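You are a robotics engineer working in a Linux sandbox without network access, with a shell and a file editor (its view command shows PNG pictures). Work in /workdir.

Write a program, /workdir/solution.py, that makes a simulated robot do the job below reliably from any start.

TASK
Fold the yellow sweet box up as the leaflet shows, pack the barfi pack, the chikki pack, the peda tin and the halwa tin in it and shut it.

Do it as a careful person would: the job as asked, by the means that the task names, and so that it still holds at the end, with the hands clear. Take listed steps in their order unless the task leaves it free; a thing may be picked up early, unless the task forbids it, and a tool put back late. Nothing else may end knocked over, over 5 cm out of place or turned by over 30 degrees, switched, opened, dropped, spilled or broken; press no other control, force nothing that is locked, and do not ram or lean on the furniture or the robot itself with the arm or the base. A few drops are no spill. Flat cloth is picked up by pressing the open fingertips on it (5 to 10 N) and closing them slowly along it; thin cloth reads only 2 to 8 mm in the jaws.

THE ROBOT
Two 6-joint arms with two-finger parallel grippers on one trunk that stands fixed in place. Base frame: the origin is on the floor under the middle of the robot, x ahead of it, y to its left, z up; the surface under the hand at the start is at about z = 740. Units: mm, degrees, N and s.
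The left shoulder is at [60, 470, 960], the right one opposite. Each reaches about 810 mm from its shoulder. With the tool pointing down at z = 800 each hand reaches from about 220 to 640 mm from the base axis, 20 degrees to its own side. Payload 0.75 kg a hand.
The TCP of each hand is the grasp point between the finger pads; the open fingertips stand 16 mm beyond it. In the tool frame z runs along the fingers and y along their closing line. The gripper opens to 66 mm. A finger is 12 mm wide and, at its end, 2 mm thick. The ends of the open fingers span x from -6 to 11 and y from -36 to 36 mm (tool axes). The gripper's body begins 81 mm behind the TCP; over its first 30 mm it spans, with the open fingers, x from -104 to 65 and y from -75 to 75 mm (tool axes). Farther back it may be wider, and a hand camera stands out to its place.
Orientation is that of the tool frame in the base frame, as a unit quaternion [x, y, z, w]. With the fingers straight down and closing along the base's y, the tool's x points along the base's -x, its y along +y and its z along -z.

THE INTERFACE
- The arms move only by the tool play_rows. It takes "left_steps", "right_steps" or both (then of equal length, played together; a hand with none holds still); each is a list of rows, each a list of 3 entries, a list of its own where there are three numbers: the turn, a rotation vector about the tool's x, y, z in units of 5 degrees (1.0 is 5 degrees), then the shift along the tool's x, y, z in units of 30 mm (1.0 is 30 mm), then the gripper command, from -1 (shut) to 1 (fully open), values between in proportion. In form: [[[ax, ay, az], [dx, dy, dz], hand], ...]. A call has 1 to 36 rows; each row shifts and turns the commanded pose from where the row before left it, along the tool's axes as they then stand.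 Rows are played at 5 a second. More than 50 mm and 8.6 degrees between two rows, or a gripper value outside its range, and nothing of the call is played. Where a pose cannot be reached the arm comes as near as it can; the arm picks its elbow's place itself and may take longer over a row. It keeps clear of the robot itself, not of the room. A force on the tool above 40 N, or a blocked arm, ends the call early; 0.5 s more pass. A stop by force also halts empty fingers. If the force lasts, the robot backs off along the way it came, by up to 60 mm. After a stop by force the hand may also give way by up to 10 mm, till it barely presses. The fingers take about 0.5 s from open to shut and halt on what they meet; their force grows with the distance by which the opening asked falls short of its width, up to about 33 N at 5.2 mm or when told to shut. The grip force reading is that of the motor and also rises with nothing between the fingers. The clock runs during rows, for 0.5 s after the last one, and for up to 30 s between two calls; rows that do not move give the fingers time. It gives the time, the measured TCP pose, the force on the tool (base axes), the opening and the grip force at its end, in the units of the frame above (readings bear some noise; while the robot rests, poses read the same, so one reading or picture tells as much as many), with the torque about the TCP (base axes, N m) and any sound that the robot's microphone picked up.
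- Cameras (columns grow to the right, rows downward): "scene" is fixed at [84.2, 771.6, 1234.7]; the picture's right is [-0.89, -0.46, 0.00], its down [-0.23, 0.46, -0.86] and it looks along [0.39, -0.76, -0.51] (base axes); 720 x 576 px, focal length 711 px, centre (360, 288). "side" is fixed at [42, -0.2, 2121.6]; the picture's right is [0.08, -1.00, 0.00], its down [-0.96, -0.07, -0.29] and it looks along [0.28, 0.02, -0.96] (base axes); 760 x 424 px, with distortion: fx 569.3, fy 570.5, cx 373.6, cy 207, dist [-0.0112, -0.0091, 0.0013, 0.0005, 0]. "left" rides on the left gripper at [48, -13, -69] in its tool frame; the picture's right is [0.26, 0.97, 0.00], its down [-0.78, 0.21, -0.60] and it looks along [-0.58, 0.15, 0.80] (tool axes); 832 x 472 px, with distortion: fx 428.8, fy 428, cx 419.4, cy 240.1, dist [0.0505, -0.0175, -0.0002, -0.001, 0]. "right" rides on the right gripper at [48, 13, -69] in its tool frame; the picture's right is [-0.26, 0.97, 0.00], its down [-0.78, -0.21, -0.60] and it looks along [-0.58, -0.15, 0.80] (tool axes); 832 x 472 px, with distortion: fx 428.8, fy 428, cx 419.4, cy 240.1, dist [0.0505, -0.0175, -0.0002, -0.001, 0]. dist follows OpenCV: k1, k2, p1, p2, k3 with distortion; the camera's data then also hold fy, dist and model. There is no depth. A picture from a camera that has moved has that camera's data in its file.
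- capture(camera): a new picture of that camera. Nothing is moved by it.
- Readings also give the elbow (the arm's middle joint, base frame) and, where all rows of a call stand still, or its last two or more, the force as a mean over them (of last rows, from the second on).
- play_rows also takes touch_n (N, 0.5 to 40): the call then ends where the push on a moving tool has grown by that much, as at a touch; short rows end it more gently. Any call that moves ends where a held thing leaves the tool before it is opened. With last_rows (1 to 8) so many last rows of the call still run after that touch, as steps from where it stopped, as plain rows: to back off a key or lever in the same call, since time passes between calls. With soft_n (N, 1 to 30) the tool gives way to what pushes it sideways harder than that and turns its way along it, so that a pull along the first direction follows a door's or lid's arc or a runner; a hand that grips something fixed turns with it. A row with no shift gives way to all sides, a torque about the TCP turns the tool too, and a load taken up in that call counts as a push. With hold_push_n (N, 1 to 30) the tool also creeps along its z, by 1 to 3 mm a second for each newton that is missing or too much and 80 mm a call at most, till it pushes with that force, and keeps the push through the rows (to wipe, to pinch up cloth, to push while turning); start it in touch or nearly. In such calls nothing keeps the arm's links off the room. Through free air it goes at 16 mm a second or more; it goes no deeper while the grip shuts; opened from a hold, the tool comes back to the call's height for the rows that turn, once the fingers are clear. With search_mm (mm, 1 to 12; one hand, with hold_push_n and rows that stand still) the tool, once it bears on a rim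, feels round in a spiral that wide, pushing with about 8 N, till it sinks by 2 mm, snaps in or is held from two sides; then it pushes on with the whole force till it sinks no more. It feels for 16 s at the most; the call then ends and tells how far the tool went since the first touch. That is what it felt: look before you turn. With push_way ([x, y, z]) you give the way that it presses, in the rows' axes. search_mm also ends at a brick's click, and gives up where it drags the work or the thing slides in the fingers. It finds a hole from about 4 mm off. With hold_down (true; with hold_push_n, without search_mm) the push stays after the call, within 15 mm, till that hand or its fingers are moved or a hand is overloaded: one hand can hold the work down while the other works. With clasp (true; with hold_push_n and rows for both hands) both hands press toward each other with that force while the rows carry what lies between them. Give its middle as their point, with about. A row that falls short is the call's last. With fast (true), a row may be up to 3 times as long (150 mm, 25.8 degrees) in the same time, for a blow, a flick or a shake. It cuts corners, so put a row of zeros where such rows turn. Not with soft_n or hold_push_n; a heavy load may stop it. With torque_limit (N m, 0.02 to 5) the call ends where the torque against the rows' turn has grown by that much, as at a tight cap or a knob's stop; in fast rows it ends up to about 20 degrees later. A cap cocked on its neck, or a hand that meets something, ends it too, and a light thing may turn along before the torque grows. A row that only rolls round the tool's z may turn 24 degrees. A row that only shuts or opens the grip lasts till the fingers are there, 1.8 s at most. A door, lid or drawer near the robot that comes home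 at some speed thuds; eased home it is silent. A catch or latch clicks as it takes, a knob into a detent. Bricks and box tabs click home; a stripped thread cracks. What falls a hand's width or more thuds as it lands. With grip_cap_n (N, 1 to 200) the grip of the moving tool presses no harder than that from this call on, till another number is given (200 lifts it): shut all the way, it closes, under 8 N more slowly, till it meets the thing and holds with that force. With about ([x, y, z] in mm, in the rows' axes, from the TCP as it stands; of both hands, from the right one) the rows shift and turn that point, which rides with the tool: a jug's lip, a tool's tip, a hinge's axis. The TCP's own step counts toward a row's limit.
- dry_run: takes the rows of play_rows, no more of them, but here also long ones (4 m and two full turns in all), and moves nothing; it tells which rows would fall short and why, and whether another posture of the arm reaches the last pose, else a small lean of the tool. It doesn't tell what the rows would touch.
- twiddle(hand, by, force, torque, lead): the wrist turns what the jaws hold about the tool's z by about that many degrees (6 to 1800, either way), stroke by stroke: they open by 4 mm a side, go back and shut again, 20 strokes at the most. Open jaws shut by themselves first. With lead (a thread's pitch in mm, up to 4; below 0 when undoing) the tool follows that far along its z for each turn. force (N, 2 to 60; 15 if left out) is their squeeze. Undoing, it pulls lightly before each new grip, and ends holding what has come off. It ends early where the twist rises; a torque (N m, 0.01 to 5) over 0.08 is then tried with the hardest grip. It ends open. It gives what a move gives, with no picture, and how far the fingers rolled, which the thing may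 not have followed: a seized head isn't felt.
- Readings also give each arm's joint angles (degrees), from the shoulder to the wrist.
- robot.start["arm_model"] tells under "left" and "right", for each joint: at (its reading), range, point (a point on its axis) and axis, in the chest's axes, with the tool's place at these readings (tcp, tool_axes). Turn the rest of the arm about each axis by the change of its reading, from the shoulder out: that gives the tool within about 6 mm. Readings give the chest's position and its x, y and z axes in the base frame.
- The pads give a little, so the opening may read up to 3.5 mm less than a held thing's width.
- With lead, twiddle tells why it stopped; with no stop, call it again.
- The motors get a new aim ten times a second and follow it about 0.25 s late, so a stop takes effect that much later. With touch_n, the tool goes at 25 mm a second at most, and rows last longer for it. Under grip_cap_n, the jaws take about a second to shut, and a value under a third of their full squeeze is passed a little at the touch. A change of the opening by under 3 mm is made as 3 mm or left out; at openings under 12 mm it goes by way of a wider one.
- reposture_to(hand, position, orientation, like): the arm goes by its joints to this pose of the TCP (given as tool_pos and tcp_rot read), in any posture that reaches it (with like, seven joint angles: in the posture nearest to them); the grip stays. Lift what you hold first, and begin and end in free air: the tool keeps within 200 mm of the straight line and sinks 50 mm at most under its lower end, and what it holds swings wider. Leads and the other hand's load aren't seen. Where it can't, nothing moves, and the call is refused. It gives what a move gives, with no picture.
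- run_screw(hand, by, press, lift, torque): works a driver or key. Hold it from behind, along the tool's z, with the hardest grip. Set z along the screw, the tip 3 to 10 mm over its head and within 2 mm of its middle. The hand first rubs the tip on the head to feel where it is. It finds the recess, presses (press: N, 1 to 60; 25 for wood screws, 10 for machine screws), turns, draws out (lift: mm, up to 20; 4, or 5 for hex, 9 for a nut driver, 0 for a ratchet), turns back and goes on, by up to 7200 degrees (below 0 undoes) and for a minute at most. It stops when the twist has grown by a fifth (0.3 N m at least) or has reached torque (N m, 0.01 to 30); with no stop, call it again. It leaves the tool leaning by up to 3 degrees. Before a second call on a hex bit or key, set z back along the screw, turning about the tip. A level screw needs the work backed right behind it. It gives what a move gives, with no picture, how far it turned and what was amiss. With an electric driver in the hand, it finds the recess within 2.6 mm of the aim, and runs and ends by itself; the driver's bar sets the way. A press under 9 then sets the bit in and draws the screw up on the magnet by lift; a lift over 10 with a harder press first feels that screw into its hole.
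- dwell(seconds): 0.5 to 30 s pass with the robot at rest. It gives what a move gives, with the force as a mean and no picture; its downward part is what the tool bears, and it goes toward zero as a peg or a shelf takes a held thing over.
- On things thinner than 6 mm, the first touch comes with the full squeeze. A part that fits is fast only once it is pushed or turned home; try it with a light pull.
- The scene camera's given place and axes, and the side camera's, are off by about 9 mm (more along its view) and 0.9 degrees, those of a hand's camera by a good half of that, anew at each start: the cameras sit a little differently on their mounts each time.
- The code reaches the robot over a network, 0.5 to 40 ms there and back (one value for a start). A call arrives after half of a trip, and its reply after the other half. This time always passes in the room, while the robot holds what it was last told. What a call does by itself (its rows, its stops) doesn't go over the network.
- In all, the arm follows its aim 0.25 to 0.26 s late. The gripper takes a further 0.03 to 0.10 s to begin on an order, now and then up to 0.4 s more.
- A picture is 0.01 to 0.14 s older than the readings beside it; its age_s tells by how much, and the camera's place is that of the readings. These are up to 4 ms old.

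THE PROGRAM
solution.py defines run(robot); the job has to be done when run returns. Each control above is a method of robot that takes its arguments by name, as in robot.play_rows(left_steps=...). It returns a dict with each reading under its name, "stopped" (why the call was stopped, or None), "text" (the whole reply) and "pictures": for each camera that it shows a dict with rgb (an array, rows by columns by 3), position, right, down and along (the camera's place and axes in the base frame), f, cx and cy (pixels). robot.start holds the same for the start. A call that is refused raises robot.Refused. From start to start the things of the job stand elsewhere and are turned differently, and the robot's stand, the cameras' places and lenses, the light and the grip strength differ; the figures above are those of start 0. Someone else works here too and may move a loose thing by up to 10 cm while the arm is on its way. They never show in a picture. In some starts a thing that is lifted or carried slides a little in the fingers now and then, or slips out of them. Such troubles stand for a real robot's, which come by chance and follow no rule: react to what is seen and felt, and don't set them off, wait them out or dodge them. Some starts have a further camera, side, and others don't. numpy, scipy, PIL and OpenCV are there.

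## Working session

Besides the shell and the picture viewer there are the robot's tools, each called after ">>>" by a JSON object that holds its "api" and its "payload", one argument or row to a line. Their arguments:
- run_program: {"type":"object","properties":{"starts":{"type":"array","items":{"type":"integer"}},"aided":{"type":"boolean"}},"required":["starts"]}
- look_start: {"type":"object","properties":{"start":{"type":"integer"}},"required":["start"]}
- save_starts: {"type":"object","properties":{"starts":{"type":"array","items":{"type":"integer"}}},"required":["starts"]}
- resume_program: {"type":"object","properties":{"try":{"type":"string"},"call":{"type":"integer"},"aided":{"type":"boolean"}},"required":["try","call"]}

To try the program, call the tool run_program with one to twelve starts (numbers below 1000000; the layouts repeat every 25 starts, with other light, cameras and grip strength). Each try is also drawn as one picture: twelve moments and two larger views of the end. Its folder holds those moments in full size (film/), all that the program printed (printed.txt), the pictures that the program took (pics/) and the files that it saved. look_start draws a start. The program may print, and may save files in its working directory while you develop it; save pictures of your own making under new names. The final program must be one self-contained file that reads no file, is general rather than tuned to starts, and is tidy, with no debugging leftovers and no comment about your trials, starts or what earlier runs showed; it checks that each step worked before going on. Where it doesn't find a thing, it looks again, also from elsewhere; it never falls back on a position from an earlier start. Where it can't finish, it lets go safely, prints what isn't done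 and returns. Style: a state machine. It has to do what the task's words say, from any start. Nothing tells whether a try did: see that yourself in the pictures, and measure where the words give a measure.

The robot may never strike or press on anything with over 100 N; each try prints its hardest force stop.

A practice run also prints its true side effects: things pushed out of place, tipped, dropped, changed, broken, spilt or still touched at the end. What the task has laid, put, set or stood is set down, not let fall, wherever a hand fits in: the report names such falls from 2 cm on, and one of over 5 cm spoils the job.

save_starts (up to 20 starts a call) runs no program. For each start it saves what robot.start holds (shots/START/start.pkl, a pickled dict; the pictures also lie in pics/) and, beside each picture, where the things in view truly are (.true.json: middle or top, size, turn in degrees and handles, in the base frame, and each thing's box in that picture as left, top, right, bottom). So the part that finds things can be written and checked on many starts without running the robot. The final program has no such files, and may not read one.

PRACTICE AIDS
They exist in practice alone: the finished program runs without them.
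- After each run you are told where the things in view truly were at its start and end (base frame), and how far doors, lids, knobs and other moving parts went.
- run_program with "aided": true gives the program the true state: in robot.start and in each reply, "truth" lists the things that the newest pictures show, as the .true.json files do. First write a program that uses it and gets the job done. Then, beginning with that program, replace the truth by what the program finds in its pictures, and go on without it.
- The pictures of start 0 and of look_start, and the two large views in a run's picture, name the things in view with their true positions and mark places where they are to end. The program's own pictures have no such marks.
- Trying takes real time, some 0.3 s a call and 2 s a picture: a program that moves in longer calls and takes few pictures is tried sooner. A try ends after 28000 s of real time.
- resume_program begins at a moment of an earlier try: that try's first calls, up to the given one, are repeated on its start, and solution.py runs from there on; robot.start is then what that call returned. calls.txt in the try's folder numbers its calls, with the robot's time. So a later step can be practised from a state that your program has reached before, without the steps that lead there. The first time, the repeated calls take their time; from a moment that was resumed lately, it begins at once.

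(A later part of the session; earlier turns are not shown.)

```bash
cd /workdir; wc -l src/*.py dev/x4.py dev/mock.py; cat src/a_geom.py src/b_arm.py src/c_rig.py
```

```text
   70 src/a_geom.py
  171 src/b_arm.py
  168 src/c_rig.py
   73 src/d_box.py
  232 src/e_vision.py
  103 src/f_eyes.py
  314 src/g_hands.py
  103 src/h_porter.py
  356 src/i_job.py
  120 dev/x4.py
   26 dev/mock.py
 1736 total
import itertools
from collections import Counter

import cv2
import numpy as np
from scipy.optimize import least_squares
from scipy.spatial.transform import Rotation

TABLE = 740.0
HANDS = ("left", "right")
SIGN = {"left": -1, "right": 1}
DOWN = np.diag([-1.0, 1.0, -1.0])
UP = np.array([0.0, 0.0, 1.0])
BENCH = 172.0           # the hands keep ahead of this x, clear of the robot's own stand
LEAFLET = 580.0         # and, over the box, short of the leaflet, which slopes back from beyond this x


class Trouble(Exception):
    """The job cannot go on."""


class Stopped(Exception):
    """The robot broke off a move."""


def other(hand):
    return HANDS[1 - HANDS.index(hand)]


# ---------------------------------------------------------------- geometry

def rot_y(a):
    c, s = cos(a), sin(a)
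    return np.array([[c, 0, s], [0, 1, 0], [-s, 0, c]])


def rot_z(a):
    c, s = cos(a), sin(a)
    return np.array([[c, -s, 0], [s, c, 0], [0, 0, 1]])


def rot(vector):
    """Rotation matrix of a rotation vector in degrees."""
    return cv2.Rodrigues(np.radians(np.asarray(vector, float)))[0]


def rot_vector(matrix):
    return np.degrees(Rotation.from_matrix(matrix).as_rotvec())


def cos(a):
    return np.cos(np.radians(a))


def sin(a):
    return np.sin(np.radians(a))


def heading(a):
    return np.array([cos(a), sin(a), 0.0])


def wrap(a):
    return (a + 180.0) % 360.0 - 180.0


def attitude(lean_x, lean_y, facing):
    """Fingers down, the body leaning towards +x and +y, the camera side at the bearing 'facing'."""
    return rot([-lean_y, lean_x, 0]) @ rot_z(facing - 180.0) @ DOWN


# ---------------------------------------------------------------- arms

UPPER, FORE, TO_TCP, TO_TIP = 305.94, 300.0, 199.7, 215.7
STIFFNESS = np.array([130.0, 250.0, 230.0, 35.0, 80.0, 15.0])       # N m per radian
# An arm's errors: joint offsets (6), camera shift (3) and turn (3), sag per N m (4), shoulder shift (3) and tilt (2).
ARM_DOUBT = np.repeat([3.0, 5.0, 0.5, 0.2, 2.0, 0.4], [6, 3, 3, 4, 3, 2])

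# The hand as boxes (low and high corner) in tool axes, from the point between the fingertips.
HAND_BOXES = np.array([[(-30, -75, -122), (24, 75, -92)],           # rail
                       [(20, -28, -102), (66, 28, -74)],            # camera
                       [(-104, -28, -156), (-30, 28, -104)],        # housing
                       [(-33, -33, -245), (33, 33, -122)]], float)  # motor and wrist
# A finger's sections: distance from its end, half width, inner and outer face.
FINGER = np.array([(0, 6, 0, 2), (20, 12, 2, 11), (40, 18, 3.5, 21), (55, 25, 5, 26), (70, 30, 6, 29), (92, 24, 8, 29)], float)


def finger_points(opening, side, sections=FINGER):
    return np.array([(x * half, side * (opening / 2 + y), -back) for back, half, inner, outer in sections
                     for x in (-1, 1) for y in (inner, outer)])


def hand_points(opening):
    """Points spread over the hand's outside, in tool axes."""
    points = [finger_points(opening, -1), finger_points(opening, 1)]
    for low, high in HAND_BOXES:
        grid = [np.linspace(a, b, int((b - a) / 30) + 2) for a, b in zip(low, high)]
        points.append(np.stack(np.meshgrid(*grid), -1).reshape(-1, 3))
    return np.vstack(points)


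def distance_to_hand(points, tip, tool, opening):
    """Distance of each point from a hand at that pose; 0 or less inside it."""
    p = (points - tip) @ tool
    middle, half = HAND_BOXES.mean(1), (HAND_BOXES[:, 1] - HAND_BOXES[:, 0]) / 2
    gaps = np.abs(p[:, None] - middle) - half
    body = (np.linalg.norm(np.maximum(gaps, 0), axis=2) + np.minimum(gaps.max(2), 0)).min(1)
    back, across = -p[:, 2], np.abs(p[:, 1]) - opening / 2
    width, inner, outer = (np.interp(back, FINGER[:, 0], FINGER[:, k]) for k in (1, 2, 3))
    gaps = np.c_[np.abs(p[:, 0]) - width, np.maximum(inner - across, across - outer), np.maximum(-back, back - 92)]
    return np.minimum(body, np.linalg.norm(np.maximum(gaps, 0), axis=1) + np.minimum(gaps.max(1), 0))


def shoulder(hand):
    return np.array([60.0, -470.0 * SIGN[hand], 960.0])


def forward(hand, q):
    """Wrist point, tool axes, elbow point and joint axes at the joint angles q."""
    s = SIGN[hand]
    waist = rot_z(s * q[0])
    elbow = shoulder(hand) + waist @ rot_y(q[1]) @ [60.0, 0, 300.0]
    fore = waist @ rot_y(q[1] + q[2])
    rolled = fore @ rot_z(s * q[3])
    tool = rolled @ rot_y(q[4]) @ rot_z(s * q[5])
    axes = np.array([[0, 0, s], waist[:, 1], waist[:, 1], s * fore[:, 2], rolled[:, 1], s * tool[:, 2]])
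    return elbow + FORE * fore[:, 2], tool, elbow, axes


def inverse(hand, wrist, tool, near=None):
    """Joint angles for a wrist point and tool axes; a point too far off is pulled into reach."""
    s = SIGN[hand]
    d = wrist - shoulder(hand)
    length = np.linalg.norm(d)
    bearing, slope = np.degrees(np.arctan2(d[1], d[0])), np.degrees(np.arccos(d[2] / length))
    length = np.clip(length, 60.0, UPPER + FORE - 0.5)
    upper = slope - np.degrees(np.arccos((UPPER ** 2 + length ** 2 - FORE ** 2) / (2 * UPPER * length)))
    fore = slope + np.degrees(np.arccos((FORE ** 2 + length ** 2 - UPPER ** 2) / (2 * FORE * length)))
    w = (rot_z(bearing) @ rot_y(fore)).T @ tool
    q = np.array([s * bearing, upper - 11.31, fore - upper + 11.31,
                  s * np.degrees(np.arctan2(w[1, 2], w[0, 2])),
                  np.degrees(np.arccos(np.clip(w[2, 2], -1, 1))),
                  s * np.degrees(np.arctan2(w[2, 1], -w[2, 0]))])
    if near is not None:
        other = np.r_[q[:3], wrap(q[3] + 180), -q[4], wrap(q[5] + 180)]
        if np.abs(other - near).sum() < np.abs(q - near).sum():
            return other
    return q


def joint_room(q):
    """How far the joints are from their ends, from the stretched arm and from the straight wrist."""
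    return min(2 * (68 - q[1]), q[2] - 28, 168 - abs(q[3]), 1.5 * (q[4] - 10), 1.5 * (120 - q[4]), 1.5 * (170 - abs(q[5])))


def gravity_torque(hand, q):
    wrist, tool, elbow, axes = forward(hand, q)
    top = shoulder(hand)
    moments = [0.8 * (elbow - top) / 2 + 0.7 * ((elbow + wrist) / 2 - top) + wrist + 90 * tool[:, 2] - top,
               0.7 * (wrist - elbow) / 2 + wrist + 90 * tool[:, 2] - elbow, 90 * tool[:, 2], 90 * tool[:, 2]]
    return np.array([0.0] + [9.81e-3 * (m[0] * a[1] - m[1] * a[0]) for m, a in zip(moments, axes[1:5])] + [0.0])


class Arm:
    """One arm: what it reads, where it truly is, and the rows that bring its fingertips to a pose."""

    def __init__(self, hand, reading):
        self.hand = hand
        self.errors = np.zeros(len(ARM_DOUBT))
        self.lead_up = np.array([0.17, 0.45, 0.55, 0.1, 0.0, 0.15])
        self.lead_down = np.array([-0.08, -1.08, -0.12, -0.15, -0.33, -0.2])
        self.going_up = np.zeros(6, bool)
        self.run = np.zeros(6)          # how far each joint has gone since it last turned back
        self.opening = reading[hand + "_width"]
        self.lost = False               # the robot has changed the commanded pose by itself
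        self.read(reading)
        self.adopt()

    def read(self, reading):
        listed = np.array(reading[self.hand + "_joint angles"], float)[[0, 1, 3, 4, 5, 6]]
        self.read_tool = Rotation.from_quat(reading[self.hand + "_tcp_rot"]).as_matrix()
        self.read_tcp = np.array(reading[self.hand + "_tool_pos"], float)
        self.q = listed
        self.width = reading[self.hand + "_width"]
        self.squeeze = reading[self.hand + "_gripper_force"]
        self.force = np.array(reading[self.hand + "_wrist_force"], float)

    def adopt(self):
        """Take the pose as it is read for the commanded one, as the robot does after a stop."""
        self.commanded = (self.read_tcp, self.read_tool)
        self.aim, self.push = self.q.copy(), np.zeros(3)

    def deviation(self, q, errors):
        return errors[:6] + np.r_[0, errors[12:16], 0] * gravity_torque(self.hand, q)

    def wrist(self, q, errors):
        """True wrist point and tool axes at these joint readings."""
        wrist, tool, _, _ = forward(self.hand, q + self.deviation(q, errors))
        top, tilt = shoulder(self.hand), rot([*errors[19:21], 0])
        return top + errors[16:19] + tilt @ (wrist - top), tilt @ tool

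    def tip(self, q):
        """True place of the point between the fingertips, and the true tool axes."""
        wrist, tool = self.wrist(q, self.errors)
        return wrist + TO_TIP * tool[:, 2], tool

    def joints_for(self, tip, tool, near=None):
        top, tilt = shoulder(self.hand), rot([*self.errors[19:21], 0])
        wrist = top + tilt.T @ (tip - TO_TIP * tool[:, 2] - top - self.errors[16:19])
        true = inverse(self.hand, wrist, tilt.T @ tool, near)
        return true - self.deviation(true - self.errors[:6], self.errors)

    def strain(self, q, force):
        """How far the soft joints must be commanded past q for the fingertips to push with that force."""
        wrist, tool, elbow, axes = forward(self.hand, q)
        levers = wrist + TO_TIP * tool[:, 2] - np.array([shoulder(self.hand)] * 2 + [elbow] + [wrist] * 3)
        return np.degrees(np.cross(axes, levers) @ force / 1000 / STIFFNESS)

    def row(self, q, opening, push):
        """The row that takes the joints on to q, leading each by what its friction holds it back."""
        strain = self.strain(q, push)
        change = np.where(np.abs(q - self.aim) > 0.03, q - self.aim, strain - self.strain(q, self.push))
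        going_up = np.where(np.abs(change) > 0.03, change > 0, self.going_up)
        self.run = np.where(going_up == self.going_up, self.run, 0) + np.abs(q - self.aim)
        self.going_up = going_up
        lead = np.where(going_up, self.lead_up, self.lead_down) + strain
        lead[1] -= 0.12 * (gravity_torque(self.hand, q)[1] - 6.5)
        self.push = push
        wrist, tool, _, _ = forward(self.hand, q + lead)
        old_tcp, old_tool = self.commanded
        shift, turn = old_tool.T @ (wrist + TO_TCP * tool[:, 2] - old_tcp), rot_vector(old_tool.T @ tool)
        part = 1 / max(1.0, np.linalg.norm(shift) / 49, np.linalg.norm(turn) / 8.5)
        self.commanded = (old_tcp + old_tool @ shift * part, old_tool @ rot(turn * part))
        self.aim, self.opening = q, opening
        return [(turn * part / 5).tolist(), (shift * part / 30).tolist(), float(np.clip(opening / 33.0 - 1, -1, 1))]

    def learn(self, gain):
        """After a move through free air, correct the leads by what the joints have missed."""
        miss = np.clip(self.aim - self.q, -1.0, 1.0) * np.where(self.run > 1.5, gain, 0.0)
        self.lead_up = self.lead_up + miss * np.where(self.going_up, 1.0, 0.6)
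        self.lead_down = self.lead_down + miss * np.where(self.going_up, 0.6, 1.0)


class Spot:
    """Where a hand is to be: the point between its fingertips, its axes, its opening and its push (N)."""

    def __init__(self, tip, tool, opening, push=(0.0, 0.0, 0.0)):
        self.tip, self.tool, self.opening = np.asarray(tip, float), tool, float(opening)
        self.push = np.asarray(push, float)

    def but(self, shift=(0, 0, 0), opening=None, push=None):
        return Spot(self.tip + shift, self.tool, self.opening if opening is None else opening,
                    self.push if push is None else push)

    def towards(self, end, part):
        turn = rot_vector(self.tool.T @ end.tool)
        return Spot(self.tip + (end.tip - self.tip) * part, self.tool @ rot(turn * part),
                    self.opening + (end.opening - self.opening) * part, self.push + (end.push - self.push) * part)

    def rows_to(self, end, step):
        turn = np.linalg.norm(rot_vector(self.tool.T @ end.tool))
        return int(max(np.linalg.norm(end.tip - self.tip) / step, turn / 5, np.linalg.norm(end.push - self.push) / 8,
                       abs(end.opening - self.opening) / 25)) + 1

    def points(self):
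        return self.tip + hand_points(self.opening) @ self.tool.T

    def distance(self, points):
        return distance_to_hand(points, self.tip, self.tool, self.opening).min()


class Rig:
    """Both arms: moves them through spots and keeps their readings."""

    def __init__(self, robot):
        self.robot = robot
        self.reply, self.clicks = robot.start, 0
        self.arms = {hand: Arm(hand, robot.start) for hand in HANDS}

    def aimed(self, hand):
        arm = self.arms[hand]
        return Spot(*arm.tip(arm.aim), arm.opening, arm.push)

    def actual(self, hand):
        arm = self.arms[hand]
        return Spot(*arm.tip(arm.q), arm.width)

    def line_steps(self, paths, step):
        """Joint angles, opening and push, row by row, for hands that pass through their spots in time together."""
        spots = {hand: [self.aimed(hand)] + list(path) for hand, path in paths.items()}
        steps = {hand: [] for hand in paths}
        for k in range(max(len(path) for path in paths.values())):
            legs = {hand: (path[min(k, len(path) - 1)], path[min(k + 1, len(path) - 1)]) for hand, path in spots.items()}
            count = max(start.rows_to(end, step) for start, end in legs.values())
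            for hand, (start, end) in legs.items():
                arm = self.arms[hand]
                for i in range(1, count + 1):
                    spot = start.towards(end, i / count)
                    q = arm.joints_for(spot.tip, spot.tool, steps[hand][-1][0] if steps[hand] else arm.aim)
                    steps[hand].append((q, spot.opening, spot.push))
        return steps

    def joint_steps(self, hand, spot):
        """The same for a hand whose joints all turn evenly, except that it never dips on its way."""
        arm, start = self.arms[hand], self.aimed(hand)
        change = arm.joints_for(spot.tip, spot.tool) - arm.aim
        count = int(max(np.linalg.norm(spot.tip - start.tip) / 30, np.abs(change[3:]).sum() / 7, np.abs(change[:3]).sum() / 4)) + 1
        steps = []
        for part in np.arange(1, count + 1) / count:
            q = arm.aim + change * part
            tip, tool = arm.tip(q)
            dip = min(start.tip[2], spot.tip[2]) - tip[2]
            steps.append((arm.joints_for(tip + dip * UP, tool, q) if dip > 1 else q, spot.opening, spot.push))
        return steps

    def play(self, steps, free=False, **options):
        count = max(len(path) for path in steps.values()) + 1
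        for first in range(0, count, 36):
            rows = {hand + "_steps": [self.arms[hand].row(*path[min(i, len(path) - 1)])
                                      for i in range(first, min(count, first + 36))] for hand, path in steps.items()}
            self.note(self.robot.play_rows(**rows, **options))
            if self.reply["stopped"] or "out of reach" in self.reply["text"]:
                for arm in self.arms.values():
                    arm.adopt()
                    arm.lost = True
                raise Stopped(self.reply["stopped"] or "a pose was out of reach")
        for hand in steps:
            if free and not self.arms[hand].lost:
                self.arms[hand].learn(0.3)

    def move(self, paths, step=20.0, free=False, **options):
        self.play(self.line_steps(paths, step), free, **options)

    def go(self, hand, *spots, **options):
        self.move({hand: spots}, **options)

    def rise(self, hands, height):
        """Stop pushing, then go straight up until the fingertips are that high above the table."""
        spots = {hand: self.aimed(hand).but(push=(0, 0, 0)) for hand in hands}
        paths = {hand: [spot, spot.but(UP * (TABLE + height - spot.tip[2]))] for hand, spot in spots.items()
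                 if spot.tip[2] < TABLE + height - 5}
        if paths:
            self.move(paths)

    def travel(self, spots):
        """Through free air, joint by joint."""
        self.play({hand: self.joint_steps(hand, spot) for hand, spot in spots.items()}, free=True)
        for hand in spots:
            arm = self.arms[hand]
            if arm.lost:
                tcp, tool = arm.commanded
                self.note(self.robot.reposture_to(hand=hand, position=tcp.tolist(),
                                                  orientation=Rotation.from_matrix(tool).as_quat().tolist()))
                arm.lost = False

    def room(self, hand, spots, others=()):
        """The least that the spots leave to the joints' ends, the table, the stand and the other hand."""
        arm, least = self.arms[hand], np.inf
        for spot in spots:
            points = spot.points()
            least = min(least, joint_room(arm.joints_for(spot.tip, spot.tool)), points[48:, 2].min() - TABLE - 8,
                        points[:, 0].min() - BENCH, *(spot.distance(body) - 5 for body in others))
        return least

    def choose(self, hand, spots_for, choices, others=None, least=-np.inf):
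        """The earliest of the choices whose spots leave ample room, else the one that leaves most, if that is enough."""
        others = [self.aimed(other(hand)).points()] if others is None else others
        best = (least, None)
        for choice in choices:
            room = self.room(hand, spots_for(choice), others)
            if room > best[0]:
                best = (room, choice)
            if room > 12:
                break
        return best[1]

    def wait(self, seconds):
        self.note(self.robot.dwell(seconds=seconds))

    def note(self, reply):
        self.reply = reply
        self.clicks += "click" in reply["text"]
        for arm in self.arms.values():
            arm.read(reply)


class Frame:
    """The box's frame on the table: x across it away from the robot, y towards the lid, z up."""

    def __init__(self, x, y, yaw, lid_side):
        self.origin = np.array([x, y, TABLE])
        self.yaw, self.lid_side = yaw, lid_side
        self.axes = rot_z(yaw) @ np.diag([1.0, lid_side, 1.0])

    def place(self, points):
        return self.origin + np.asarray(points, float) @ self.axes.T

    def local(self, points):
        return (points - self.origin) @ self.axes

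    def towards(self, end, part):
        x, y, _ = self.origin + (end.origin - self.origin) * part
        return Frame(x, y, self.yaw + (end.yaw - self.yaw) * part, self.lid_side)

    def tool(self, lean_x, lean_y, facing):
        return rot_z(self.yaw) @ attitude(lean_x, lean_y * self.lid_side, facing * self.lid_side)

    def spot(self, point, pose, opening=0.0, push=(0, 0, 0)):
        return Spot(self.place(point), self.tool(*pose), opening, self.axes @ push)
```

```bash
cd /workdir; cat src/d_box.py src/e_vision.py src/f_eyes.py
```

```text
# ---------------------------------------------------------------- the box

def mirrored(outline):
    return [(-x, y) for x, y in outline]


def whole(half):
    return half + mirrored(half)[::-1]


def list_panels():
    """Each panel's parent, a point of its crease, the way out from the crease, and its outline on the flat blank."""
    panels = {
        "base": (None, (0, 0), (1, 0), whole([(81.6, -71.6), (81.6, 71.6)])),
        "front": ("base", (0, -71.6), (0, -1), whole([(83.1, -71.6), (83.1, -122.6)])),
        "top": ("front", (0, -122.6), (0, -1), whole([(78.2, -122.6), (78.2, -129.4)])),
        "inner": ("top", (0, -129.4), (0, -1),
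                  whole([(78, -129.4), (75, -176.7), (61, -176.7), (59.5, -179.8), (28.5, -179.8), (27, -176.7)])),
        "back": ("base", (0, 71.6), (0, 1), whole([(80.6, 71.6), (80.6, 122.6)])),
        "lid": ("back", (0, 122.6), (0, 1), whole([(77.1, 122.6), (77.1, 255.6)])),
        "flap": ("lid", (0, 255.6), (0, 1), whole([(72, 255.6), (60, 297.8)]))}
    for name, s in (("far", 1), ("near", -1)):
        for part, parent, (x, y), (dx, dy), outline in (
                ("side", "base", (81.6, 0), (1, 0), [(81.6, -68.2), (132.6, -68.2), (132.6, 68.2), (81.6, 68.2)]),
                ("front ear", name + " side", (107, -68.2), (0, -1),
                 [(84.3, -68.2), (84.3, -126.8), (120, -126.8), (130, -107), (130, -68.2)]),
                ("back ear", name + " side", (107, 68.2), (0, 1),
                 [(84.3, 68.2), (84.3, 125.3), (120, 125.3), (130, 106), (130, 68.2)]),
                ("wing", "lid", (77.1, 204), (1, 0),
                 [(77.1, 127.8), (88, 131.5), (99, 141), (110, 157), (119.4, 176), (119.4, 232), (77.1, 248.3)])):
            panels[name + " " + part] = (parent, (s * x, y), (s * dx, dy), outline if s > 0 else mirrored(outline))
    return panels


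PANELS = list_panels()
CREASES = [name for name in PANELS if name != "base"]
CARD = 3.0
SLOT = [(26.7, -65.8), (63.2, -65.8), (63.2, -61.3), (26.7, -61.3)]


def folded(angles):
    """For each panel, the turn and the shift that take it from the flat blank to its place in the box's frame."""
    places = {}
    for name, (parent, point, out, _) in PANELS.items():
        turn, shift = places[parent] if parent else (np.eye(3), np.zeros(3))
        pivot = np.array([*point, CARD / 2])
        own = rot(np.array([out[1], -out[0], 0.0]) * angles.get(name, 0.0))
        places[name] = (turn @ own, shift + turn @ (pivot - own @ pivot))
    return places


def rim(outline, step):
    """Points along an outline on the flat blank."""
    corners = np.array(outline, float)
    points = [np.linspace(a, b, int(np.linalg.norm(b - a) / step) + 1, endpoint=False)
              for a, b in zip(corners, np.roll(corners, -1, 0))]
    return np.c_[np.vstack(points), np.full(sum(map(len, points)), CARD / 2)]


def spread(name):
    """Points all over a panel, on the flat blank."""
    points = rim(PANELS[name][3], 12.0)
    return np.vstack([points.mean(0) + (points - points.mean(0))[::step] / step for step in (1, 2, 4)])


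SPREADS = {name: spread(name) for name in PANELS}


def surface(frame, angles):
    """Points all over the box, in the base frame."""
    return frame.place(np.vstack([SPREADS[name] @ turn.T + shift for name, (turn, shift) in folded(angles).items()]))


# ---------------------------------------------------------------- pictures

class View:
    """A picture freed of lens distortion, where it was taken from, and which of its parts are hidden."""

    def __init__(self, picture, position, axes, doubt):
        self.position, self.axes = position, axes
        self.doubt = np.repeat(doubt, 3)        # of its place (mm) and its axes (degrees)
        self.focal = np.array([picture["f"], picture.get("fy", picture["f"])])
        self.centre = np.array([picture["cx"], picture["cy"]])
        lens = np.array([[self.focal[0], 0, self.centre[0]], [0, self.focal[1], self.centre[1]], [0, 0, 1]])
        distortion = np.array(picture.get("dist", np.zeros(5)), float)
        self.rgb = cv2.GaussianBlur(cv2.undistort(picture["rgb"], lens, distortion).astype(np.float32), (0, 0), 0.8)
        red, green, blue = cv2.split(self.rgb)
        self.chroma = np.minimum(red, 1.25 * green) - blue
        self.yellow = (self.chroma > 0.42 * self.rgb.max(2) + 3).astype(np.uint8)
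        inside = cv2.undistort(np.full(red.shape, 255, np.uint8), lens, distortion)
        self.hidden = cv2.dilate((inside < 250).astype(np.uint8), np.ones((5, 5)))

    def pose(self, error):
        return self.position + error[:3], rot(error[3:]) @ self.axes

    def project(self, points, error=np.zeros(6)):
        position, axes = self.pose(error)
        seen = (points - position) @ axes
        return seen[:, :2] / np.maximum(seen[:, 2:], 5.0) * self.focal + self.centre

    def ground(self, pixels, height):
        """Where the rays through these pixels meet the level at that height above the table."""
        rays = np.c_[(pixels - self.centre) / self.focal, np.ones(len(pixels))] @ self.axes.T
        return self.position + rays * ((TABLE + height - self.position[2]) / np.minimum(rays[:, 2], -0.02))[:, None]

    def hide(self, points, margin):
        ahead = points[(points - self.position) @ self.axes[:, 2] > 5]
        if len(ahead) > 2:
            hull = cv2.convexHull(self.project(ahead).astype(np.int32))
            cv2.fillConvexPoly(self.hidden, hull, 1)
            cv2.polylines(self.hidden, [hull], True, 1, 2 * margin)


def sample(image, pixels, outside):
    x, y = (np.atleast_2d(pixels[..., k]).astype(np.float32) for k in (0, 1))
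    return cv2.remap(image, x, y, cv2.INTER_LINEAR, borderValue=outside).reshape(pixels.shape[:-1])


class Rims:
    """Points along the outlines of the base, of its two slots and of the other panels."""

    def __init__(self, step):
        outlines = [panel[3] for panel in PANELS.values()]
        rims = [rim(outline, step) for outline in outlines[:1] + [SLOT, mirrored(SLOT)] + outlines[1:]]
        counts = [len(points) for points in rims]
        self.points = np.vstack(rims)
        self.panel = np.repeat([0, 0] + list(range(len(PANELS))), counts)
        self.loops = np.split(np.arange(len(self.points)), np.cumsum(counts)[:-1])
        self.next = np.concatenate([np.roll(loop, -1) for loop in self.loops])

    def placed(self, frame, angles):
        """The points, and the normals of their panels, in the base frame."""
        turns, shifts = (np.array(part)[self.panel] for part in zip(*folded(angles).values()))
        return frame.place(np.einsum("nij,nj->ni", turns, self.points) + shifts), turns[:, :, 2] @ frame.axes.T

    def draw(self, pixels, shape):
        mask = np.zeros(shape, np.uint8)
        for k, loop in enumerate(self.loops):
            cv2.fillPoly(mask, [np.round(pixels[loop] * 8).astype(np.int32)], int(k not in (1, 2)), shift=3)
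        return mask


COARSE, FINE = Rims(40.0), Rims(4.0)


class Fit:
    """Fits the box's place and angles, and the cameras' errors, to the yellow outlines in some views."""

    def __init__(self, views, frame, angles, frame_doubt, angle_doubts):
        self.views, self.lid_side = views, frame.lid_side
        self.prior = np.r_[frame.origin[:2], frame.yaw, [angles.get(name, 0.0) for name in CREASES], np.zeros(6 * len(views))]
        self.doubt = np.concatenate([frame_doubt, [angle_doubts.get(name, 0.01) for name in CREASES]]
                                    + [view.doubt for view in views])
        self.values = self.prior.copy()
        self.first_view = 3 + len(CREASES)
        self.small = [((view.yellow[2::4, 2::4] > 0), view.hidden[2::4, 2::4] == 0) for view in views]
        self.information, self.agreement = None, 0.0

    def box(self, values=None):
        values = self.values if values is None else values
        return Frame(*values[:3], self.lid_side), dict(zip(CREASES, values[3:]))

    def pixels(self, rims, values):
        """In each view, the outlines of those faces that the panels turn to it."""
        points, normals = rims.placed(*self.box(values))
        for view, error in zip(self.views, values[self.first_view:].reshape(-1, 6)):
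            facing = np.sign(((view.position - points) * normals).sum(1, keepdims=True))
            yield view.project(points + CARD / 2 * facing * normals, error)

    def cost(self, values):
        cost = 3 * np.sum(((values - self.prior) / self.doubt) ** 2)
        for pixels, (yellow, free) in zip(self.pixels(COARSE, values), self.small):
            drawn = COARSE.draw((pixels - 2) / 4, yellow.shape) > 0
            cost += np.count_nonzero(drawn & free & ~yellow) - np.count_nonzero(drawn & yellow)
        return cost

    def search(self):
        """Bring the areas to overlap, one doubtful value after the other, in ever smaller steps."""
        loose = np.flatnonzero(self.doubt > 3.5)
        best = self.cost(self.values)
        for scale, counts in ((0.5, range(-5, 6)), (0.5, (-1, 1)), (0.25, (-2, -1, 1, 2)), (0.25, (-1, 1)), (0.1, (-2, -1, 1, 2)),
                              (0.1, (-1, 1)), (0.04, (-2, -1, 1, 2))):
            for k in loose:
                start = self.values.copy()
                for count in counts:
                    trial = start.copy()
                    trial[k] += count * scale * self.doubt[k]
                    cost = self.cost(trial) if k < 3 or k >= self.first_view or trial[k] > -3 else np.inf
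                    if cost < best:
                        best, self.values = cost, trial
        return best

    def edges(self, view, pixels, reach):
        """For the points on the drawn outline: their numbers, normals and distances to the outline seen (nan: none)."""
        tangent = pixels[FINE.next] - pixels
        length = np.linalg.norm(tangent, axis=1)
        normal = tangent[:, ::-1] * (1, -1) / np.maximum(length, 1e-6)[:, None]
        middle = pixels + tangent / 2
        drawn = FINE.draw(pixels, view.hidden.shape).astype(np.float32)
        before, after = (sample(drawn, middle + side * 2.5 * normal, 0.5) for side in (-1, 1))
        normal *= np.sign(before - after)[:, None]
        chosen = np.flatnonzero((np.abs(before - after) > 0.8) & (length > 0.7) & (length < 40)
                                & (sample(view.hidden, middle, 1) == 0))
        if not len(chosen):
            return chosen, normal[chosen], np.zeros(0)
        steps = np.arange(-reach - 2, reach + 2.5)
        along = middle[chosen, None] + steps[:, None] * normal[chosen, None]
        chroma, yellow, hidden = sample(view.chroma, along, 0), sample(view.yellow, along, 0), sample(view.hidden, along, 1)
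        drop = chroma[:, :-2] - chroma[:, 2:]
        early, peak, late = drop[:, :-2], drop[:, 1:-1], drop[:, 2:]
        found = ((peak >= early) & (peak > late) & (chroma[:, 4:] < 0.55 * chroma[:, :-4] - 3)
                 & (yellow[:, :-4] > 0) & (hidden[:, 4:] == 0))
        offsets = np.where(found, steps[2:-2] + (late - early) / np.maximum(4 * peak - 2 * early - 2 * late, 1e-6), np.inf)
        nearest = offsets[np.arange(len(chosen)), np.abs(offsets).argmin(1)]
        return chosen, normal[chosen], np.where(np.isfinite(nearest), nearest, np.nan)

    def refine(self, reaches=(24, 16, 12, 8, 6, 4, 4)):
        """Draw the outlines onto the edges that are seen."""
        free = np.flatnonzero(self.doubt > 0.02)
        for reach in reaches:
            now = list(self.pixels(FINE, self.values))
            moved = [list(self.pixels(FINE, self.values + 0.01 * (np.arange(len(self.values)) == k))) for k in free]
            slopes, offsets = [], []
            for index, view in enumerate(self.views):
                chosen, normal, offset = self.edges(view, now[index], reach)
                change = np.array([pixels[index] - now[index] for pixels in moved]) / 0.01
                slopes.append(((change[:, chosen] + change[:, FINE.next[chosen]]) / 2 * normal).sum(2).T)
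                offsets.append(offset)
            slope, offset = np.vstack(slopes), np.concatenate(offsets)
            self.agreement = np.count_nonzero(np.abs(offset) < 3) / max(len(offset), 40)
            slope, offset = slope[np.isfinite(offset)], offset[np.isfinite(offset)]
            step, firmness = np.zeros(len(free)), self.doubt[free] ** -2.0
            for _ in range(4):
                weights = 0.2 / (1 + ((offset - slope @ step) / (reach / 4)) ** 2) * min(1.0, 6 / reach)
                self.information = slope.T @ (slope * weights[:, None])
                step = np.linalg.solve(self.information + np.diag(firmness),
                                       slope.T @ (weights * offset) + firmness * (self.prior - self.values)[free])
            self.values[free] += step
        self.spread = self.doubt.copy()
        self.spread[free] = np.sqrt(np.diag(np.linalg.inv(self.information + np.diag(firmness))))
        return self


class Sweet:
    """A pack or a tin: its look, its size, and where it was last seen."""

    def __init__(self, name, hues, saturation, size):
        self.name, self.hues, self.saturation = name, hues, saturation
        length, width, height = self.length, self.width, self.height = size
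        self.round = length == width
        self.radius = width / 2 if self.round else np.hypot(length, width) / 2
        self.place, self.yaw, self.held_by, self.packed = None, 0.0, None, False
        if self.round:
            ring = np.array([(cos(a), sin(a), 0) for a in range(0, 360, 10)])
            self.corners = np.vstack([ring * (width / 2 - 1), ring * (width / 2 - 2) + height * UP])
        else:
            self.corners = np.array([(x * length / 2, y * width / 2, z * height) for x in (-1, 1) for y in (-1, 1) for z in (0, 1)])

    def points(self, x, y, yaw, floor=0.0):
        return self.corners @ rot_z(yaw).T + (x, y, TABLE + floor)

    def surface(self):
        if self.place is None:
            return np.zeros((0, 3))
        corners = self.points(*self.place, self.yaw)
        return corners[::3] if self.round else ((corners[:, None] + corners) / 2).reshape(-1, 3)

    def colour(self, view):
        hue, saturation, value = cv2.split(cv2.cvtColor(view.rgb, cv2.COLOR_RGB2HSV))
        low, high = self.hues
        mask = ((hue - low) % 360 < high - low) & (saturation > self.saturation) & (saturation * value > 8)
        strong = mask & (saturation > self.saturation + 0.11)
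        return mask & (cv2.dilate(cv2.erode(strong.astype(np.uint8), np.ones((2, 2))), np.ones((9, 9))) > 0)

    def finds(self, view, floor=0.0):
        """For each patch of its colour: how badly its outline fits there (mm), and the x, y and yaw that fit best."""
        mask, found = self.colour(view), []
        ways = np.array([(cos(a), sin(a)) for a in range(0, 360, 10)])
        count, labels = cv2.connectedComponents(cv2.dilate(mask.astype(np.uint8), np.ones((9, 9))))
        for label in range(1, count):
            pixels = np.argwhere(mask & (labels == label))[:, ::-1]
            middle = view.ground((pixels.min(0) + pixels.max(0))[None] / 2, floor + self.height / 2)[0]
            scale = (middle - view.position) @ view.axes[:, 2] / view.focal[0]
            if not (180 < middle[0] < 850 and abs(middle[1]) < 620 and 150 < len(pixels) * scale ** 2 < 6000):
                continue
            reach = (pixels @ ways.T).max(0) + 0.3
            open_ways = sample(view.hidden, pixels[(pixels @ ways.T).argmax(0)] + 3 * ways, 1) == 0

            def misses(pose):
                miss = ((view.project(self.points(*pose, floor)) @ ways.T).max(0) - reach) * scale
                return np.where(open_ways, miss, np.minimum(miss, 0) + 0.05 * miss)

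            best = min((least_squares(misses, (*middle[:2], yaw), loss="soft_l1", max_nfev=15)
                        for yaw in ((0,) if self.round else range(0, 180, 30))), key=lambda solution: solution.cost)
            fill = len(pixels) / cv2.contourArea(cv2.convexHull(view.project(self.points(*best.x, floor)).astype(np.float32)))
            if fill > 0.15:
                found.append((np.sqrt(np.mean(best.fun ** 2)) + 6 * np.mean(~open_ways), best.x))
        return sorted(found, key=lambda find: find[0])


def list_sweets():
    return [Sweet("barfi pack", (80, 160), 0.19, (62, 44, 22)), Sweet("chikki pack", (-15, 11), 0.34, (62, 40, 20)),
            Sweet("peda tin", (205, 245), 0.29, (50, 50, 22)), Sweet("halwa tin", (11, 29), 0.44, (50, 50, 22))]


class Eyes:
    """Takes pictures, and keeps what is known of the cameras' true places."""

    def __init__(self, rig):
        self.rig = rig
        self.mounts = {}
        for hand, arm in rig.arms.items():
            picture = rig.robot.start["pictures"][hand]
            self.mounts[hand] = (arm.read_tool.T @ (np.array(picture["position"]) - arm.read_tcp) + TO_TCP * UP,
                                 arm.read_tool.T @ camera_axes(picture))
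        picture = rig.robot.start["pictures"]["scene"]
        self.scene = (np.array(picture["position"], float), camera_axes(picture))
        self.finger_margin = 45

    def camera(self, hand, q, errors=None):
        """Place and axes of a hand's camera at these joint readings."""
        arm = self.rig.arms[hand]
        errors = arm.errors if errors is None else errors
        wrist, tool = arm.wrist(q, errors)
        shift, axes = self.mounts[hand]
        return wrist + tool @ (shift + errors[6:9]), tool @ rot(errors[9:12]) @ axes

    def spot(self, hand, target, bearing, slope, distance, roll=0.0):
        """The spot from which the hand's camera, at that bearing and slope from the target, sees it beyond the fingers."""
        shift, axes = self.mounts[hand]
        eye = target + distance * (sin(slope) * heading(bearing) + cos(slope) * UP)
        along, right = -sin(slope - 9) * heading(bearing) - cos(slope - 9) * UP, heading(bearing + 90)
        tool = rot(along * roll) @ np.array([right, np.cross(along, right), along]).T @ axes.T
        return Spot(eye - tool @ (shift - TO_TIP * UP), tool, 66)

    def survey(self, hand, frame, count):
        """Spots all over the flat blank with joint angles as unlike as may be, in the order of the wrist's roll."""
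        spots = [self.spot(hand, frame.place((0, y, 0)), *sight) for y in (-60, 50, 160)
                 for sight in itertools.product(range(0, 360, 30), (16, 38, 60), (230, 320), (-18, 0, 18))]
        spots = [spot for spot in spots if spot.tip[2] > TABLE + 75 and SIGN[hand] * spot.tip[1] < 150
                 and (spot.points() @ (1, 0, -0.55)).max() < LEAFLET - 0.55 * TABLE - 30
                 and spot.points()[:, 0].min() > BENCH + 25 and self.rig.room(hand, [spot]) > 15]
        joints = np.array([self.rig.arms[hand].joints_for(spot.tip, spot.tool) for spot in spots])
        scaled, chosen = joints / joints.std(0), [int(joints[:, 5].argmin())]
        while len(chosen) < count:
            chosen.append(int(np.linalg.norm(scaled[:, None] - scaled[chosen], axis=2).min(1).argmax()))
        return [spots[k] for k in sorted(chosen, key=lambda k: joints[k, 5])]

    def take(self, name, doubt=(1.0, 0.15)):
        return self.view(name, self.rig.robot.capture(camera=name)["pictures"][name], doubt)

    def view(self, name, picture, doubt):
        view = View(picture, *(self.camera(name, self.rig.arms[name].q) if name in HANDS else self.scene), doubt)
        ball = 42.0 * np.vstack([np.eye(3), -np.eye(3)])
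        for hand, arm in self.rig.arms.items():
            spot = self.rig.actual(hand)
            for side in (-1, 1):
                for k in range(len(FINGER) - 1):
                    view.hide(spot.tip + finger_points(spot.opening, side, FINGER[k:k + 2]) @ spot.tool.T,
                              self.finger_margin if hand == name else 5)
            if hand != name:
                wrist, _, elbow, _ = forward(hand, arm.q + arm.errors[:6])
                for body in (spot.points()[48:], np.vstack([wrist + ball, elbow + ball]), np.vstack([elbow + ball, shoulder(hand) + ball])):
                    view.hide(body, 5)
        return view

    def calibrate(self, sightings, frame, scene_view):
        """Finds the arms' and cameras' errors, and returns the blank's true place, from where the cameras stood over it."""
        def misses(values):
            true = Frame(*values[-3:], frame.lid_side)
            back = frame.axes @ true.axes.T
            errors, result = dict(zip(HANDS, values[:-3].reshape(2, -1))), []
            for hand, q, (seen_position, seen_axes), weights in sightings:
                position, axes = self.camera(hand, q, errors[hand])
                miss = weights @ np.r_[frame.place(true.local(position)) - seen_position, rot_vector(back @ axes @ seen_axes.T)]
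                result.append(miss / (1 + miss @ miss / 25) ** 0.4 if robust else miss)
            return np.r_[np.concatenate(result), values[:-3] / np.tile(ARM_DOUBT, 2)]

        values = np.r_[np.zeros(2 * len(ARM_DOUBT)), frame.origin[:2], frame.yaw]
        for robust in (False, True):
            solution = least_squares(misses, values, max_nfev=8, xtol=1e-4)
            values = solution.x
        for arm, errors in zip(self.rig.arms.values(), values[:-3].reshape(2, -1)):
            arm.errors = errors
        self.misses = solution.fun[:6 * len(sightings)].reshape(-1, 6)
        frame = Frame(*values[-3:], frame.lid_side)
        scene_view.doubt = np.repeat([9.0, 0.9], 3)
        seen = sighting(scene_view, frame)
        self.scene, self.finger_margin = seen[0] if seen else self.scene, 12
        return frame


def camera_axes(picture):
    u, _, v = np.linalg.svd(np.array([picture["right"], picture["down"], picture["along"]], float).T)
    return u @ v


def sighting(view, frame):
    """The camera's pose as the flat blank shows it, and the weights of its errors; None if the blank doesn't fit."""
    fit = Fit([view], frame, {}, (0.01, 0.01, 0.01), {})
    fit.search()
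    fit.refine((40, 30, 24, 16, 12, 8, 6, 4, 4))
    if fit.agreement < 0.7:
        return None
    spread = np.linalg.inv(fit.information + np.diag(view.doubt ** -2.0)) + np.diag(np.repeat([0.5, 0.1], 3) ** 2)
    return view.pose(fit.values[-6:]), np.linalg.inv(np.linalg.cholesky(spread))
```

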